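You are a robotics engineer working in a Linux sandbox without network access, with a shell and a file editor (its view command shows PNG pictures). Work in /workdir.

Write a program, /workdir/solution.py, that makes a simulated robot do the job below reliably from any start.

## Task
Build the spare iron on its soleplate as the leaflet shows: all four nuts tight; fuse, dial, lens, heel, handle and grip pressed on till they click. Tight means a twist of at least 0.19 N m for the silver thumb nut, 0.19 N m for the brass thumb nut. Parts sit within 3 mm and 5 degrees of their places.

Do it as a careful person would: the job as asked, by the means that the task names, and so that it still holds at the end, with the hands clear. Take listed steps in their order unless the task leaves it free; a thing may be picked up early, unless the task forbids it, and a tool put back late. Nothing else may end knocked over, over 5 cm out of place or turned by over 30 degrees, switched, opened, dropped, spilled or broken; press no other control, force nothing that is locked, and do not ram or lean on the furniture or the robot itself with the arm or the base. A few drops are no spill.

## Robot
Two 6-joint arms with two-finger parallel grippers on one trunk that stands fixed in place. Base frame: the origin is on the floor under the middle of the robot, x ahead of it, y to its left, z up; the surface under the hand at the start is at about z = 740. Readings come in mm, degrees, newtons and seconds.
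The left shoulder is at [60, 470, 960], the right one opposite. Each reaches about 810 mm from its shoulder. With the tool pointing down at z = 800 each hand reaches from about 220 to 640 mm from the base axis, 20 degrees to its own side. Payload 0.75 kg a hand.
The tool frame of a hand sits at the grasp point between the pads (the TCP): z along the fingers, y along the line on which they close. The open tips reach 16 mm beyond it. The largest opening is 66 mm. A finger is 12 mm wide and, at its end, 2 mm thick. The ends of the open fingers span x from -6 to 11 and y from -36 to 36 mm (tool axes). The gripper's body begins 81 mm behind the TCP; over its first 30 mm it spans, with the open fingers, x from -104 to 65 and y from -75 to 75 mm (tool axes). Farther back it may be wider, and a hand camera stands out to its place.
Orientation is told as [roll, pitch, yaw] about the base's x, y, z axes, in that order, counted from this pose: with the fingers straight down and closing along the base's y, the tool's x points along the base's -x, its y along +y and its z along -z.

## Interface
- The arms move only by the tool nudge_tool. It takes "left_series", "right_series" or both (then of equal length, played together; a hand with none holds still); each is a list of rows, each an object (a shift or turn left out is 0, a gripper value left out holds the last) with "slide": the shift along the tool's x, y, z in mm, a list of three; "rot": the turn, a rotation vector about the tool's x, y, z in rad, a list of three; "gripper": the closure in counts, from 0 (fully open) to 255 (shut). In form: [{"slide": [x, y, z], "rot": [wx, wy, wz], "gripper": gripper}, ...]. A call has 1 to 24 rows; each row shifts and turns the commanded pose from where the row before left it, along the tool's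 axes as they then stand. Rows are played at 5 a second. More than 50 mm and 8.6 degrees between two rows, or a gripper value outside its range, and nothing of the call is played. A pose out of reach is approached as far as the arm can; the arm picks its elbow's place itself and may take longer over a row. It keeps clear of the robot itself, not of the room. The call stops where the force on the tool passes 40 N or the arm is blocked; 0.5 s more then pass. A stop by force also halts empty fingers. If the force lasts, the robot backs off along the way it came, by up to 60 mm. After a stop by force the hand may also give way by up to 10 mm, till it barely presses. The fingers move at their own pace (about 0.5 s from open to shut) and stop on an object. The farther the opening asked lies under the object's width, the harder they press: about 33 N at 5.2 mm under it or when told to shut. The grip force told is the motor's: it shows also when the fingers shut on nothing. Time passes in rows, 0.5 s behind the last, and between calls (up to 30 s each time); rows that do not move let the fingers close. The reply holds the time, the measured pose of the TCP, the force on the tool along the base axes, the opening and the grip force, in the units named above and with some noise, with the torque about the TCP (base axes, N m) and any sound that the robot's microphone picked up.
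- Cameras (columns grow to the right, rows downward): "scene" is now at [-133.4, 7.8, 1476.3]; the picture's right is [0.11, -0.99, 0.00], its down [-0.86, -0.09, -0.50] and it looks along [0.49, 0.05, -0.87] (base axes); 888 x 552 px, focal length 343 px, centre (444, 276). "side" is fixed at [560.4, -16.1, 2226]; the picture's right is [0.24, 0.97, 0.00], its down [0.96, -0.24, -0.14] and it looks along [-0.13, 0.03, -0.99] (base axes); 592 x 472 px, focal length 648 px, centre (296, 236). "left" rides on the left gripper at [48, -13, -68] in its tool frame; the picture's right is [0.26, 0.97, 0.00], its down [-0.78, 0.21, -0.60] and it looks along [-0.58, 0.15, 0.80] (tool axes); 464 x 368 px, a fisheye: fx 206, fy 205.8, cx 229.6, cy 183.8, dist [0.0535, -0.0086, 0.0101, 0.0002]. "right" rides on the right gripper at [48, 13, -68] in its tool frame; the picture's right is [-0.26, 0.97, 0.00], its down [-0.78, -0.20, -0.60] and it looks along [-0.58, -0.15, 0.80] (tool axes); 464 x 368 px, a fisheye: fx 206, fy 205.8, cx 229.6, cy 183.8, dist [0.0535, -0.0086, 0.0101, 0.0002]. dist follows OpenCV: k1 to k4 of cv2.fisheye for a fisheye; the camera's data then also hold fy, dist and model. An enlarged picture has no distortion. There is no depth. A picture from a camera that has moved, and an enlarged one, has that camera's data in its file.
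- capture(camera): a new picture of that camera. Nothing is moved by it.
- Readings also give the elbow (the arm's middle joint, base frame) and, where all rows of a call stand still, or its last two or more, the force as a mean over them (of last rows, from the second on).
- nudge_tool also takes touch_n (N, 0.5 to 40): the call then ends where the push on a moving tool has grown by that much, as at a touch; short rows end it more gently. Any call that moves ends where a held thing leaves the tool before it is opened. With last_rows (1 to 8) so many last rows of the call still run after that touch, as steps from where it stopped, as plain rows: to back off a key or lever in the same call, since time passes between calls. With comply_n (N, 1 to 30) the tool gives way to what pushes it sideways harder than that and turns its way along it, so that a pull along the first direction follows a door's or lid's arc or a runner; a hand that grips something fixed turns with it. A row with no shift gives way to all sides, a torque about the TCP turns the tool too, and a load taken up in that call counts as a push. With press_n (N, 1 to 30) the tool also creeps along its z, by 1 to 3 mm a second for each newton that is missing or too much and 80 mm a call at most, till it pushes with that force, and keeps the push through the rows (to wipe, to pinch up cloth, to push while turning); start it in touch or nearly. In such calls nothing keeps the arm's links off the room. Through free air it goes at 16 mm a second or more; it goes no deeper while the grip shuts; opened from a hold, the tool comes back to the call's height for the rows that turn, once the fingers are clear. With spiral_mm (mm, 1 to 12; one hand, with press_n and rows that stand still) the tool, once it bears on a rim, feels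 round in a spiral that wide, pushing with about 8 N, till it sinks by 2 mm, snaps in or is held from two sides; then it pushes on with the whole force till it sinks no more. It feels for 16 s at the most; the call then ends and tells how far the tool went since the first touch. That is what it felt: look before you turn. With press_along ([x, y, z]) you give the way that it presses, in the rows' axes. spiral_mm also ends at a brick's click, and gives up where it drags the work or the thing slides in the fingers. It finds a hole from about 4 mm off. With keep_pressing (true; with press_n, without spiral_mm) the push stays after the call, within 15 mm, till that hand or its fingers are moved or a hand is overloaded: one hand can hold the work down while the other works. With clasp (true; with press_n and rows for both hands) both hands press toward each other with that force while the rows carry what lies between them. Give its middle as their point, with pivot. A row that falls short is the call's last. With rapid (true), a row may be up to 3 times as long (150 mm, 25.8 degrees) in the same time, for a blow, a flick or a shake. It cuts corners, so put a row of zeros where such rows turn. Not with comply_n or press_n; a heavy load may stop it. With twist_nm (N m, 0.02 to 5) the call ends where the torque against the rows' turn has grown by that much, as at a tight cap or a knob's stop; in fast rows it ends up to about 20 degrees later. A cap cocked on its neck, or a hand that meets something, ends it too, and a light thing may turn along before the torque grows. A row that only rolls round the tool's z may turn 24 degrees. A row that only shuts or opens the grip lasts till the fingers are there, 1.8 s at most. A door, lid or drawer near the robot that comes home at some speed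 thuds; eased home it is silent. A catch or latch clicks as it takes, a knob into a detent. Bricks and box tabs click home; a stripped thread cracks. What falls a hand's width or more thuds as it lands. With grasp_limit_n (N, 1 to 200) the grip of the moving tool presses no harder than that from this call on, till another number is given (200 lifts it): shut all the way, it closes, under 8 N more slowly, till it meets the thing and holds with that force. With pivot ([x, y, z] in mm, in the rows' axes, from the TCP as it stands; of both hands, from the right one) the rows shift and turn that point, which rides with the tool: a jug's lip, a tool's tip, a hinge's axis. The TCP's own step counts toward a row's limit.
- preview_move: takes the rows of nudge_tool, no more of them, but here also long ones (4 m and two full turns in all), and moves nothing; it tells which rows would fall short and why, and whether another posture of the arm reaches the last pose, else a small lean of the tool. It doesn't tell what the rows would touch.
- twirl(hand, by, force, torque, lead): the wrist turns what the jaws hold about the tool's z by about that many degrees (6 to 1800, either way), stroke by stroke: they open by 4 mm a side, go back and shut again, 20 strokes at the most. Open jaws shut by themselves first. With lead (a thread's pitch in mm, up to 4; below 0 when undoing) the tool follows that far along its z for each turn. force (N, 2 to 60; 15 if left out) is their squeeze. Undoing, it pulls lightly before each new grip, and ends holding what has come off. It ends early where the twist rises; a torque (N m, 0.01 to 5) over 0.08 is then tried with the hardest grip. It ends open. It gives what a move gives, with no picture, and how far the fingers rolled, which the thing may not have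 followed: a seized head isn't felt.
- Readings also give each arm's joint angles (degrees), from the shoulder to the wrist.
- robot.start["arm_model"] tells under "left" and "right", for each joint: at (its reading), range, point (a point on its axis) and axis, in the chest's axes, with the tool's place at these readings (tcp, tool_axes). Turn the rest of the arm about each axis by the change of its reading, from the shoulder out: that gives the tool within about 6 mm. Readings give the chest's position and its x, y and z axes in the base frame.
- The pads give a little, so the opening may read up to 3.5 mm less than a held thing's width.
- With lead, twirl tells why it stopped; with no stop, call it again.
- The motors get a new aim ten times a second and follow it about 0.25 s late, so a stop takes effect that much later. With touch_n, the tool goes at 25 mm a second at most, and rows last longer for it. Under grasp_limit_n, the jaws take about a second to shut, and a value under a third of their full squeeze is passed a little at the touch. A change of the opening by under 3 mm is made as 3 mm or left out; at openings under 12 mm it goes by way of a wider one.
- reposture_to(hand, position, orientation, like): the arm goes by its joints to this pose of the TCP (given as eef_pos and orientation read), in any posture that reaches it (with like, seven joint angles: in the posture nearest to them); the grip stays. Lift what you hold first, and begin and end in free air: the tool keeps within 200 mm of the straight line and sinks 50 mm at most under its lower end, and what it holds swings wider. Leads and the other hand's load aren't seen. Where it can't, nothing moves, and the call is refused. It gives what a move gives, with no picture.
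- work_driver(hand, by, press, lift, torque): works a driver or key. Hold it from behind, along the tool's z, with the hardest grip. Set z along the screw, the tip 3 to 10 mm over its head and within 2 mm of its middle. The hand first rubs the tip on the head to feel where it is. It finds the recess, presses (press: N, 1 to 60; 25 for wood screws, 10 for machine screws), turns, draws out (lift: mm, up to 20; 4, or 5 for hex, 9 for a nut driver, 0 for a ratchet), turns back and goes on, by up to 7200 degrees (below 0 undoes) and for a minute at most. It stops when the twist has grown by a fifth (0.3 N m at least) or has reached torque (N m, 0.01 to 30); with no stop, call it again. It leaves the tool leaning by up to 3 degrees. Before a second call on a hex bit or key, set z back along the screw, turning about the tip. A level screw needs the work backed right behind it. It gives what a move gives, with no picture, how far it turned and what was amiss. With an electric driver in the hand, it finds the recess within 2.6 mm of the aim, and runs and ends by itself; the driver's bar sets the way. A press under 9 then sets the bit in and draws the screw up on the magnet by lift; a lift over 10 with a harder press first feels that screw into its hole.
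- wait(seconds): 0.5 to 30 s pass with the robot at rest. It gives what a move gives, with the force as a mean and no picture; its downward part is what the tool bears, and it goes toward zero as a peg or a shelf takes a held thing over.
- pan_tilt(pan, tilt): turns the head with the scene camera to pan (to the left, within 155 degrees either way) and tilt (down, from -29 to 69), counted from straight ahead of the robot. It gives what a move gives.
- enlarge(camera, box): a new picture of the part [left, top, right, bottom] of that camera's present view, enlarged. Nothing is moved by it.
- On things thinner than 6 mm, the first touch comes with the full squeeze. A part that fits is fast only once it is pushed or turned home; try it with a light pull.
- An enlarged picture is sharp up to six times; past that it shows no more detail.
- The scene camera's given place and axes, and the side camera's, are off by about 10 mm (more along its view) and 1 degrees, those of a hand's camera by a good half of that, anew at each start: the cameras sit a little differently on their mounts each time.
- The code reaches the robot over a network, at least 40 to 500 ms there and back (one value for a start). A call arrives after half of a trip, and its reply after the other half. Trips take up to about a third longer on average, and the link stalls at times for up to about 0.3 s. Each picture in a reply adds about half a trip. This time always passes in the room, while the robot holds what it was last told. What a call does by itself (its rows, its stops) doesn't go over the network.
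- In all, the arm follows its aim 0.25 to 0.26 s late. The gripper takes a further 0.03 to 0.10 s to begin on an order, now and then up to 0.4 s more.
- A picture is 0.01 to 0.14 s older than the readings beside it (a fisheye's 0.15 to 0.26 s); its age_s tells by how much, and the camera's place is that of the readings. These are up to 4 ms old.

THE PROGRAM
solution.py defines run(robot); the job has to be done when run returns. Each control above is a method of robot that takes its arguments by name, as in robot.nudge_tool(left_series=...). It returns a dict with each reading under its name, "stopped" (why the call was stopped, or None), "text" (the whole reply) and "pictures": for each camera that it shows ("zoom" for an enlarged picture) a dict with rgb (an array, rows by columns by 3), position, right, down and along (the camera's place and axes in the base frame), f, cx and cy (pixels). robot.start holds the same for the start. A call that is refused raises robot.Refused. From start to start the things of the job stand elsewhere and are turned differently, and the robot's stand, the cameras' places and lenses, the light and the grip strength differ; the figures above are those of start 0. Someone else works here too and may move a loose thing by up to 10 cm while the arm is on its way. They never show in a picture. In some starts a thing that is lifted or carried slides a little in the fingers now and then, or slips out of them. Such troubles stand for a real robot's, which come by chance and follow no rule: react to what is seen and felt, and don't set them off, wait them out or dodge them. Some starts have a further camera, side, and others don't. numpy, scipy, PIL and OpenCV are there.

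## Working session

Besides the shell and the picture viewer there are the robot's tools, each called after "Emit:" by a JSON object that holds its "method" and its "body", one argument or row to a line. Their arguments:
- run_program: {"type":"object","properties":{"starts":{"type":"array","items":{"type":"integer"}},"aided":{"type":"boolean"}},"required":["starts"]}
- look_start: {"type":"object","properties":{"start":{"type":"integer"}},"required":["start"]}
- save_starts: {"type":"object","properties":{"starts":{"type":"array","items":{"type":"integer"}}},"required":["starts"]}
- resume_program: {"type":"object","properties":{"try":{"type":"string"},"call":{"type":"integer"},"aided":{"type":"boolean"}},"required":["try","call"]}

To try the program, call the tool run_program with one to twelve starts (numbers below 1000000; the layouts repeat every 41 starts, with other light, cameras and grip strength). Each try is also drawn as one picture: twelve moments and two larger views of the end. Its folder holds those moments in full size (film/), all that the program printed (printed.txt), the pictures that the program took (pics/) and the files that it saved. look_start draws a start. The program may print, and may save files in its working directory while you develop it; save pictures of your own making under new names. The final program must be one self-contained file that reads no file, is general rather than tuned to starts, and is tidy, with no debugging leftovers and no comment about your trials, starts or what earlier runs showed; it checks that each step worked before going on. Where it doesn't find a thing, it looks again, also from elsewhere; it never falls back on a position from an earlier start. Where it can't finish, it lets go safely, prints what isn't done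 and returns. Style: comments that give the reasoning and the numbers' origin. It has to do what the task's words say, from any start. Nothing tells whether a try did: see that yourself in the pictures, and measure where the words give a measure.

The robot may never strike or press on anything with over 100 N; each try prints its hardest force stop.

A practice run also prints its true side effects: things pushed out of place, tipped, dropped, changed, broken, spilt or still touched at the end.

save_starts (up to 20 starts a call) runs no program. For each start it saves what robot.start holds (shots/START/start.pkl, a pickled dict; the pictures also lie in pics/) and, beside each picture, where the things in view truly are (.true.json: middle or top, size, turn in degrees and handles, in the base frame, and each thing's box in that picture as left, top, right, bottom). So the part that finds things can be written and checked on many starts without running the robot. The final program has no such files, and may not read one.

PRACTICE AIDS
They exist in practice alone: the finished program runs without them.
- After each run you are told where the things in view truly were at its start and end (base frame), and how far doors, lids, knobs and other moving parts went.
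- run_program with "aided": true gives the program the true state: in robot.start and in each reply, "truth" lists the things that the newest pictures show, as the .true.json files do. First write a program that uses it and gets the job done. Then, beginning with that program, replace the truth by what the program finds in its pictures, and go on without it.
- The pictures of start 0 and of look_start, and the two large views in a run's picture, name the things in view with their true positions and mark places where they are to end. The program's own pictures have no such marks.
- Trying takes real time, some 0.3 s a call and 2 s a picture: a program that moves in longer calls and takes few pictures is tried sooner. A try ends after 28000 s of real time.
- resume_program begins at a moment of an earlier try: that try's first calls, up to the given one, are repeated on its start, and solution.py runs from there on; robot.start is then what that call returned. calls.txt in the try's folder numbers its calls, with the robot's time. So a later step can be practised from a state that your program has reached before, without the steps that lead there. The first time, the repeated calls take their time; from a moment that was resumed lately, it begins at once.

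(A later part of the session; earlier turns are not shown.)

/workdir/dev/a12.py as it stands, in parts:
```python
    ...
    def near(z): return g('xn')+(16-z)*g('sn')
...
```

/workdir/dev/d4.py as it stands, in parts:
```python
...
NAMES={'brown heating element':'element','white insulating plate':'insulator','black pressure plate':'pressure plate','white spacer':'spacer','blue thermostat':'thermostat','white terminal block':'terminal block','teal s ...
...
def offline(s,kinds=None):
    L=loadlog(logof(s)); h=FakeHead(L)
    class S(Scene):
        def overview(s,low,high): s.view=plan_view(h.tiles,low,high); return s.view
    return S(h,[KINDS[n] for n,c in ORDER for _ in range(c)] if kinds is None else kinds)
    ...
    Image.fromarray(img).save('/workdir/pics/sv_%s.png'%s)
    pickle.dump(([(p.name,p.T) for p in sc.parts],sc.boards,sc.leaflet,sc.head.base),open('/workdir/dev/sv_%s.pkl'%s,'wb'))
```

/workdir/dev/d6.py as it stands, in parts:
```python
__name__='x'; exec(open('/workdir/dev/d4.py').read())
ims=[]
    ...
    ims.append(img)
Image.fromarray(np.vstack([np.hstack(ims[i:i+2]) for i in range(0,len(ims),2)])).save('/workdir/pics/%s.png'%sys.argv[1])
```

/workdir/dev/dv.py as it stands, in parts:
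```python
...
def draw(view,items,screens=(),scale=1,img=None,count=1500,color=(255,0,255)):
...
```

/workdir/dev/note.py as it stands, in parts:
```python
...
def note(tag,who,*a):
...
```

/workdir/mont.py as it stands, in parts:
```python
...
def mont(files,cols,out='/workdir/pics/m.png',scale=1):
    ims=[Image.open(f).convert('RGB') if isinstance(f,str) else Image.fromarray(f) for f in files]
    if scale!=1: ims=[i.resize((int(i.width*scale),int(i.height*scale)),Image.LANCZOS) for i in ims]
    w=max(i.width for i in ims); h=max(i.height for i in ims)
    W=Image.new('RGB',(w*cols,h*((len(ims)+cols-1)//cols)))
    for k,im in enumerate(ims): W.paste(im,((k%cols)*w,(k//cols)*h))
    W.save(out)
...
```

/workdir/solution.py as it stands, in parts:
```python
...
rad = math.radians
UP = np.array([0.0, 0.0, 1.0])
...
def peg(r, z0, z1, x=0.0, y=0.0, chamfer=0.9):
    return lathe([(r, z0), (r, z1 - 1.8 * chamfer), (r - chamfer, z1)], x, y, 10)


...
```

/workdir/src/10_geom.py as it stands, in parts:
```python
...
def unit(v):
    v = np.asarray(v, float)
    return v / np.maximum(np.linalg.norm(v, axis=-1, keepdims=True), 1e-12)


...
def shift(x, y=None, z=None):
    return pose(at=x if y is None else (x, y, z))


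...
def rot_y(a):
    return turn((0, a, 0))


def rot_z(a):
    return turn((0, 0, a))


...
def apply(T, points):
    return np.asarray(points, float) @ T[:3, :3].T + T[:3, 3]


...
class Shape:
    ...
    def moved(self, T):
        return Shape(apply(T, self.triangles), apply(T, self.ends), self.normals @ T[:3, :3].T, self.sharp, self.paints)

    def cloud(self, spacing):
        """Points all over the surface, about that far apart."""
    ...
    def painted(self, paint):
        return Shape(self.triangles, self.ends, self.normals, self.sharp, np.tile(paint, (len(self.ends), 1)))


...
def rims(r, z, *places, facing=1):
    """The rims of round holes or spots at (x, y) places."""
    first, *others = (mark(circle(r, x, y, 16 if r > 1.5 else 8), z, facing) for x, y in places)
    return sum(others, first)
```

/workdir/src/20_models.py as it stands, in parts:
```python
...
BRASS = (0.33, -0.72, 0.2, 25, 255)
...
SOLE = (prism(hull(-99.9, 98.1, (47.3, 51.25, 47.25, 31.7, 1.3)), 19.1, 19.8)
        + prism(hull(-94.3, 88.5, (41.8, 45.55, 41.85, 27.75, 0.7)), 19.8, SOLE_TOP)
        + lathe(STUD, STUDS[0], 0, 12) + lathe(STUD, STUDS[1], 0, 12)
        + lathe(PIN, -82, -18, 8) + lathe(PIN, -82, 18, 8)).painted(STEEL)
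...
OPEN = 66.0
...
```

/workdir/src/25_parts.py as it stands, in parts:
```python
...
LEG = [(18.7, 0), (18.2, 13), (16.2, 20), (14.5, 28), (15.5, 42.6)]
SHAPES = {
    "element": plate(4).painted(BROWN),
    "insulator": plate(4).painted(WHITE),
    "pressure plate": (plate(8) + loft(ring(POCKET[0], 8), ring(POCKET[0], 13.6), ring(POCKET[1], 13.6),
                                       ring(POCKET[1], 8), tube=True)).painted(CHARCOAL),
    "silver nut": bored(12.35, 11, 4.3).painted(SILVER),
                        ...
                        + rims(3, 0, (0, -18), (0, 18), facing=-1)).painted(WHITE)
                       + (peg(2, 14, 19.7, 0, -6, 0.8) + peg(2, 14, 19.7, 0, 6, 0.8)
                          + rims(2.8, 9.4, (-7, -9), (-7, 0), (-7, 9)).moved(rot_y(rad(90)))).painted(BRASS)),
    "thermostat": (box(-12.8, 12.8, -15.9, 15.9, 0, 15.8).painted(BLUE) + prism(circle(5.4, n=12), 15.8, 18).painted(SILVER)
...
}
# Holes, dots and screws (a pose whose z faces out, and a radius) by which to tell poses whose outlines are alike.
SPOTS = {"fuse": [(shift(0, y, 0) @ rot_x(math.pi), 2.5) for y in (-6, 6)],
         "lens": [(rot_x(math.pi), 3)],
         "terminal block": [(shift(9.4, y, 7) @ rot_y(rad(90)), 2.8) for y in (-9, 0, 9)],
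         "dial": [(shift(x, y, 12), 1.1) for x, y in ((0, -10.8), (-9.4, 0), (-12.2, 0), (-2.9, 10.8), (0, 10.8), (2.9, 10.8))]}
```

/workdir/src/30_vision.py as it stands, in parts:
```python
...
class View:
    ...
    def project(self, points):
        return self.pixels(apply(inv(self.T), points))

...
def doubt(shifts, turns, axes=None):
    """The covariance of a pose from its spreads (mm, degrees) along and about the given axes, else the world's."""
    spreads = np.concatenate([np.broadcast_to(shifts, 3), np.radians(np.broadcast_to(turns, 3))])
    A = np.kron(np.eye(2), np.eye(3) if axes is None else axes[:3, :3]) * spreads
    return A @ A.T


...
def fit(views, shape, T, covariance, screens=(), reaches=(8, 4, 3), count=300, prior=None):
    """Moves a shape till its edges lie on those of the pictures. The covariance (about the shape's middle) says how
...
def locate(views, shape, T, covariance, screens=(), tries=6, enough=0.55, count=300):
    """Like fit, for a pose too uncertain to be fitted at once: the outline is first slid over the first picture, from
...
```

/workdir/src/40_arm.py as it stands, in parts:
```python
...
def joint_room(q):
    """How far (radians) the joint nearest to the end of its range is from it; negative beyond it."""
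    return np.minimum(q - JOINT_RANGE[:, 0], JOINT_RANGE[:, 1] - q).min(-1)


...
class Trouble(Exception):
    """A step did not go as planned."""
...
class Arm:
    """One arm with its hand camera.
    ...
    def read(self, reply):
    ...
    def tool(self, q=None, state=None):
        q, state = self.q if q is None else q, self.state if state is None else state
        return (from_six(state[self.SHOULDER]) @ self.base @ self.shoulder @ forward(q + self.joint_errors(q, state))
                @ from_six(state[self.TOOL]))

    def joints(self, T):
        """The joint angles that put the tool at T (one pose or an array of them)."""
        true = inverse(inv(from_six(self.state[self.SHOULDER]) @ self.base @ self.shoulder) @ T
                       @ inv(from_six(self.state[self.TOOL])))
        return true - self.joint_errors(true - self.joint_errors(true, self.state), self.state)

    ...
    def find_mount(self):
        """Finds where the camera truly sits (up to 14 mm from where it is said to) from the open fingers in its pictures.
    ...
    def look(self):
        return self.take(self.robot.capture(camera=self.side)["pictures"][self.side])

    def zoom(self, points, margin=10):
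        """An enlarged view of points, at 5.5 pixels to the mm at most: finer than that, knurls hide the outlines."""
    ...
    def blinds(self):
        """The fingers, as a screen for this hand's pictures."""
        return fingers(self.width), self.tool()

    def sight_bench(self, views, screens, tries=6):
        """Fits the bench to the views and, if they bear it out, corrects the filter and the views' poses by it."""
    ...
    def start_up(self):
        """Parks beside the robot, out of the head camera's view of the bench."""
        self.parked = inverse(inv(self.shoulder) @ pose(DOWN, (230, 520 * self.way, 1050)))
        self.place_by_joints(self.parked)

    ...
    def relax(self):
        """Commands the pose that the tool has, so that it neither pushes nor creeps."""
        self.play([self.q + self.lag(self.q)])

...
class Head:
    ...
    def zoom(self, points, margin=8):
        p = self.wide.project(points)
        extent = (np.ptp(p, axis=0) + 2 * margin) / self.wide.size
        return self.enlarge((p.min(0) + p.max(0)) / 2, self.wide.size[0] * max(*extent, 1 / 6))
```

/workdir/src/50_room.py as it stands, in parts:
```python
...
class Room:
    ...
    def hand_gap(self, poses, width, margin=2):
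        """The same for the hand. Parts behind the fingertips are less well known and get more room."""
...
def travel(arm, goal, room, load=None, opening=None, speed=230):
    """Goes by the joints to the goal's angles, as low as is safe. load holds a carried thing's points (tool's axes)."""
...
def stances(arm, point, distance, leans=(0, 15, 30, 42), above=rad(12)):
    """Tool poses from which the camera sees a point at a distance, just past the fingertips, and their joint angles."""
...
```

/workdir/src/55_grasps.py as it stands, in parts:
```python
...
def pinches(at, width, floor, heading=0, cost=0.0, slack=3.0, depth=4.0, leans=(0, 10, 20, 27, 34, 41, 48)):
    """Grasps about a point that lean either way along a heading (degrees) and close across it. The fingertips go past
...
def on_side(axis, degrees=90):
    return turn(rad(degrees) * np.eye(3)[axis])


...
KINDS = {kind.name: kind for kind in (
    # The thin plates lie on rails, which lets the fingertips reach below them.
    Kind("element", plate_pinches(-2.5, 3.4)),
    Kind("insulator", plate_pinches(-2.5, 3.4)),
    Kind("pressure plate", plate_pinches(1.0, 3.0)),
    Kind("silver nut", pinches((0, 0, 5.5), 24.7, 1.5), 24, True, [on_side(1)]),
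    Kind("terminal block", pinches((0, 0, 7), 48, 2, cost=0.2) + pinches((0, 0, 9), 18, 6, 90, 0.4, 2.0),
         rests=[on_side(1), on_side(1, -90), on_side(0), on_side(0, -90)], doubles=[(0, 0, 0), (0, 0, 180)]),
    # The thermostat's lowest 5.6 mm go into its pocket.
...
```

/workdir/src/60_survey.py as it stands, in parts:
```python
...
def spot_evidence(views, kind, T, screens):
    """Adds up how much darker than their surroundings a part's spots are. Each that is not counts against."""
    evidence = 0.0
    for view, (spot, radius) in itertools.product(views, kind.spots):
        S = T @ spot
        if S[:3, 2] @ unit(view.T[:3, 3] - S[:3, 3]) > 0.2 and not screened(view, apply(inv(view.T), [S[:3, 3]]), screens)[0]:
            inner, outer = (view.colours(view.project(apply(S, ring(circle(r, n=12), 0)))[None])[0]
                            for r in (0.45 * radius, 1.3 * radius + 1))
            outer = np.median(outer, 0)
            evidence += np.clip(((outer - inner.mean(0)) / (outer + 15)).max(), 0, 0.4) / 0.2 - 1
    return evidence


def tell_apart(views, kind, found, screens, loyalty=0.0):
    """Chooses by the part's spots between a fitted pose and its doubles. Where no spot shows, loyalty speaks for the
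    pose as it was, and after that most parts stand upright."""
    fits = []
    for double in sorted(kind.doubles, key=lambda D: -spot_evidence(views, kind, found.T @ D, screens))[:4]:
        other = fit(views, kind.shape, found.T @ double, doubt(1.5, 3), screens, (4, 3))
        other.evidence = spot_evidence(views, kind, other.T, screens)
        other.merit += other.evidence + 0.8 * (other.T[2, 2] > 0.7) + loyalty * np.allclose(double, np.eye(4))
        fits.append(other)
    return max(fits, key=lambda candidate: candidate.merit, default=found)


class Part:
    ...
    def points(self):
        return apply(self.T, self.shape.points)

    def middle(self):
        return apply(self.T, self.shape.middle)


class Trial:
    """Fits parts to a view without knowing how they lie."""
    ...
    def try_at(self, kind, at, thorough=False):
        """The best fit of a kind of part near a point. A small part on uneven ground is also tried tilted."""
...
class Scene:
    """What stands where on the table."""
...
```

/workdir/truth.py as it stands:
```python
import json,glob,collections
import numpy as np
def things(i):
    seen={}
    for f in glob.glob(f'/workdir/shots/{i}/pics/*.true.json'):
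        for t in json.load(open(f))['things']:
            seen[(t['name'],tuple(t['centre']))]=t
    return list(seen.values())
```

```bash
cd /workdir && export OMP_NUM_THREADS=1 OPENBLAS_NUM_THREADS=1 && cat > dev/f2.py <<'EOF'
__name__='x'; exec(open('/workdir/dev/d4.py').read())
ims=[]
for a in sys.argv[2:]:
    s,n=a.split(':'); sc=offline(s,[]); parts=pickle.load(open('/workdir/dev/sv_%s.pkl'%s,'rb'))[0]
    for m,T in parts:
        if m!=n: continue
        p=sc.view.project(apply(T,SHAPES[n].middle)).astype(int); r=int(SHAPES[n].radius*1.7+12)
        big=draw(sc.view,[(SHAPES[n],T)],scale=3,count=250)[3*(p[1]-r):3*(p[1]+r),3*(p[0]-r):3*(p[0]+r)]
        big=cv2.resize(big,(300,300))
        t=[t for t in things(int(s)) if NAMES[t['name']]==n]
        cv2.putText(big,'%s true %s fit %.0f'%(s,[(x['yaw']+90,x['tilt']) for x in t],np.degrees(np.arctan2(T[1,0],T[0,0]))),(3,15),0,.45,(0,0,255),1)
        cv2.putText(big,'ev %.1f'%spot_evidence([sc.view],KINDS[n],T,[]),(3,35),0,.45,(0,0,255),1); ims.append(big)
mont(ims,6,'/workdir/pics/%s.png'%sys.argv[1])
EOF
python3 dev/f2.py r4 "0:terminal block" "1:terminal block" "4:terminal block" "6:terminal block" "13:terminal block" "11:terminal block" "15:terminal block" "8:terminal block" "20:terminal block" "5:fuse" "33:fuse" "9:fuse"
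```

```text
(no output)
```

View /workdir/pics/r4.png

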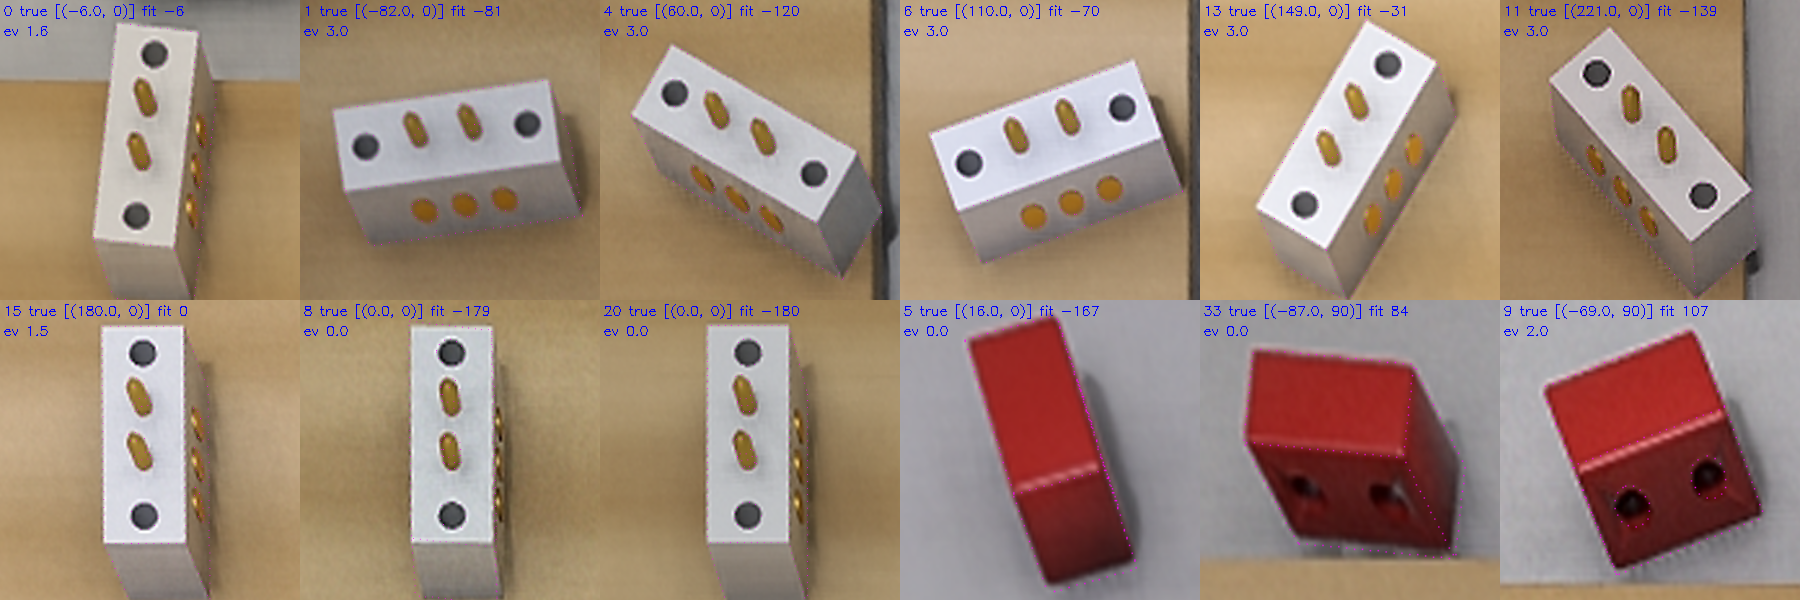

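```bash
cd /workdir && export OMP_NUM_THREADS=1 OPENBLAS_NUM_THREADS=1 && python3 - <<'EOF'
p='src/25_parts.py'; s=open(p).read()
s=s.replace('''         "terminal block": [(shift(9.4, y, 7) @ rot_y(rad(90)), 2.8) for y in (-9, 0, 9)],
''','').replace("# Holes, dots and screws (a pose","# Holes and dots (a pose")
s=s.replace('''                       + (peg(2, 14, 19.7, 0, -6, 0.8) + peg(2, 14, 19.7, 0, 6, 0.8)
                          + rims(2.8, 9.4, (-7, -9), (-7, 0), (-7, 9)).moved(rot_y(rad(90)))).painted(BRASS)),''','''                       + (peg(2, 14, 19.7, 0, -6, 0.8) + peg(2, 14, 19.7, 0, 6, 0.8)
                          + SCREWS + SCREWS.moved(rot_z(math.pi))).painted(BRASS)),''')
s=s.replace('''SHAPES = {''','''SCREWS = rims(2.8, 9.4, (-7, -9), (-7, 0), (-7, 9)).moved(rot_y(rad(90)))
SHAPES = {''')
open(p,'w').write(s)
p='src/55_grasps.py'; s=open(p).read()
s=s.replace('''pinches((0, 0, 9), 18, 6, 90, 0.4, 2.0),
         rests=[on_side(1), on_side(1, -90), on_side(0), on_side(0, -90)], doubles=[(0, 0, 0), (0, 0, 180)]),''','''pinches((0, 0, 9), 18, 6, 90, 0.4, 2.0), 2,
         rests=[on_side(1), on_side(0)]),''')
open(p,'w').write(s)
p='src/60_survey.py'; s=open(p).read()
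s=s.replace('''                            for r in (0.45 * radius, 1.3 * radius + 1))
            outer = np.median(outer, 0)
            evidence += np.clip(((outer - inner.mean(0)) / (outer + 15)).max(), 0, 0.4) / 0.2 - 1''','''                            for r in (0.55 * radius, 1.3 * radius + 1))
            inner, outer = np.percentile(inner, 25, axis=0), np.median(outer, 0)  # light may fall into one side of a hole
            evidence += np.clip(((outer - inner) / (outer + 15)).max(), 0, 0.4) / 0.2 - 1''')
s=s.replace("other.merit += other.evidence + 0.8 * (other.T[2, 2] > 0.7) + loyalty * np.allclose(double, np.eye(4))\n        fits.append(other)\n    return max(fits, key=lambda candidate: candidate.merit, default=found)",
"liking = 0.5 * (other.T[2, 2] > 0.7) + loyalty * np.allclose(double, np.eye(4))\n        fits.append((0.3 * other.merit + other.evidence + liking, other))\n    return max(fits, key=lambda pair: pair[0])[1] if fits else found")
open(p,'w').write(s)
EOF
cat > src/70_task.py <<'EOF'


# ---------------------------------------------------------------------------------------------------------------------
# Handling parts
# ---------------------------------------------------------------------------------------------------------------------

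class Hands:
    """The two arms at the bench: looking at parts, taking them and setting them down."""

    def __init__(self, robot):
        self.robot = robot
        self.arms = [Arm(robot, side) for side in ("left", "right")]
        self.scene = self.active = None
        self.held = self.grasp = self.in_hand = None  # the part in the fingers, its grasp, its pose in the tool's axes

    # Getting about ------------------------------------------------------------------------------------------------

    def prepare(self, kinds):
        for arm in self.arms:
            arm.start_up()
        self.scene = Scene(Head(self.robot), kinds)
        for arm in self.arms:
            arm.base, arm.bench = self.scene.head.base, self.scene.bench
            self.calibrate(arm)

    def use(self, arm):
        """One arm works at a time; the other waits out of the way."""
        if self.active not in (None, arm):
            self.go(self.active.parked)
        self.active = arm

    def go(self, goal, opening=None):
        """Takes the working arm, with what it holds, to a pose or to joint angles."""
        arm = self.active
        load = None if self.held is None else apply(self.in_hand, self.held.shape.cloud(5.0))
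        travel(arm, goal if goal.ndim == 1 else arm.joints(goal), self.scene.room(self.held), load, opening)

    def view_from(self, point, distance, direction, clear=15):
        """Brings the camera to look at a point from a distance, as nearly along a direction as it can."""
        arm = self.active
        poses, q = stances(arm, np.asarray(point, float), distance)
        merit = unit(point - (poses @ arm.mount)[:, :3, 3]) @ unit(direction) - 0.02 * abs(q - arm.q).max(1)
        merit -= 0.1 * (joint_room(q) < rad(8))
        room = self.scene.room()
        for k in np.argsort(-merit):
            if room.hand_gap(poses[k], OPEN, 8) > clear:
                self.go(q[k], OPEN)
                return True
        return False

    def outward(self, point, swing=0, dip=45):
        """The direction to a point from the working arm's shoulder, swung aside and dipping by so many degrees."""
        way = point - apply(self.active.base, self.active.shoulder[:3, 3])
        return (rot_z(math.atan2(way[1], way[0]) + rad(swing)) @ rot_y(rad(dip)))[:3, 0]

    def calibrate(self, arm):
        """Finds the camera's mount, then looks at the jig from several sides to learn where the hand truly is."""
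        self.use(arm)
        if not arm.find_mount():
            raise Trouble(f"the {arm.side} camera does not show its fingers")
        point, good = np.array([-25.0 * arm.way, 0, 40]), 0
        for distance, swing, dip in ((280, 0, 45), (200, 50, 40), (200, -50, 40), (170, 20, 70), (200, 0, 35), (170, -30, 65)):
            if good < 4 and self.view_from(point, distance, self.outward(point, swing, dip), 15 if good else 45):
                good += arm.sight_bench([arm.look()], self.scene.screens())
        note("calibrated", arm.side, good, (arm.mount - arm.told_mount)[:3, 3])
        if good < 2:
            raise Trouble(f"the {arm.side} camera does not find the jig")

    # Looking ------------------------------------------------------------------------------------------------------

    def views_of(self, points, margin=10):
        """An enlarged and a wide view from where the hand stands, with the arm's calibration brought up to date."""
        arm = self.active
        arm.relax()
        views = [arm.zoom(points, margin), arm.look()]
        if self.held is not None:
            self.held.T = arm.tool() @ self.in_hand
        if not arm.sight_bench(views, self.scene.screens(), tries=2):
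            note("nobench", "")
        return views

    def examine(self, part):
        """Fits a part to what the hand's camera shows. False if it is not where it was thought to be."""
        views = self.views_of(part.points(), 20)
        screens = [self.active.blinds(), *self.scene.screens(part), (SOLE, np.eye(4))]
        found = locate(views, part.shape, part.T, part.doubt, screens, 4, 0.5)
        note("examine", part, found, views)
        if found.support < 0.45 and not part.fitted:  # it may lie in another way than it seemed to from afar
            other = Trial(views[0], self.scene, screens).try_at(part.kind, part.middle(), thorough=True)
            note("trial", part, other, views)
            if other.support > found.support + 0.1:
                found = fit(views, part.shape, other.T, doubt(2, 4), screens)
        if found.support < 0.33:
            return False
        if not part.fitted:
            found = tell_apart(views, part.kind, found, screens, loyalty=1.0)
            part.studied |= found.evidence > 1
        part.T = found.T
        return True

    def examine_from_about(self, part, swings=(0, 60, -60)):
        """Looks at a part from one side after another, till it is seen."""
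        return any(self.view_from(part.middle(), 120 + part.shape.radius, self.outward(part.middle(), swing, 50))
                   and self.examine(part) for swing in swings)

    def study(self, part):
        """The fuse's outline is the same whichever long face it lies on, so its holes are looked for on both sides."""
        for double in part.kind.doubles:
            inward = (part.T @ double)[:3, 2]
            if not part.studied and abs(inward[2]) < 0.5 and self.view_from(part.middle(), 140, inward - 0.8 * UP):
                before = part.T
                self.examine(part)
                part.studied |= before[:3, 2] @ part.T[:3, 2] < 0.5
        part.studied = True

    def look_for(self, kind, near=None):
        """Finds a part anew: with the head's camera round its last place and then all over, then with the hands'."""
        scene = self.scene
        self.use(None)
        for low, high in [np.clip([near[:2] - 170, near[:2] + 170], *scene.WHOLE)] if near is not None else [], [scene.WHOLE]:
            pass
EOF
python3 - <<'EOF'
EOF
(python3 dev/d4.py 5 0 6 2 3 > /tmp/a.txt 2>&1 &  UPTO=60 python3 dev/d4.py 33 9 30 37 24 > /tmp/b.txt 2>&1; wait); cat /tmp/a.txt /tmp/b.txt
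```

```text
start 5 16s 351  [] low: silve 0.75/0.42 -0.2 ['terminal block d[-1. -1.  1.] tilt 7/0 dyaw -0', 'lens d[ 4. -4. -7.] tilt 2/0 dyaw 0']
start 0 14s 561  [] low: dial 0.82/0.47 -0.2 []
start 6 11s 561  [] low:  -0.0 ['spacer d[-2.  1.  3.] tilt 78/90 dyaw 0']
start 2 12s 561  [] low: dial 0.82/0.47 0.1 ['lens d[ 6. -4. -7.] tilt 1/0 dyaw 0']
start 3 15s 561  [] low:  -0.5 []
start 33 13s 374  [] low: dial 0.82/0.48 silve 0.75/0.42 -0.2 []
start 9 13s 428  [] low: silve 0.63/0.30 0.2 []
start 30 14s 477  [] low:  -0.0 ['spacer d[-2.  1.  2.] tilt 81/90 dyaw 0', 'fuse d[ 0.  0. -1.] tilt 15/18 dyaw -7']
start 37 12s 494  [] low:  -0.4 ['lens d[1. 0. 0.] tilt 87/130 dyaw 0']
start 24 12s 494  [] low:  -0.5 ['silver nut d[-2.  0. -0.] tilt 24/39 dyaw 0']
```

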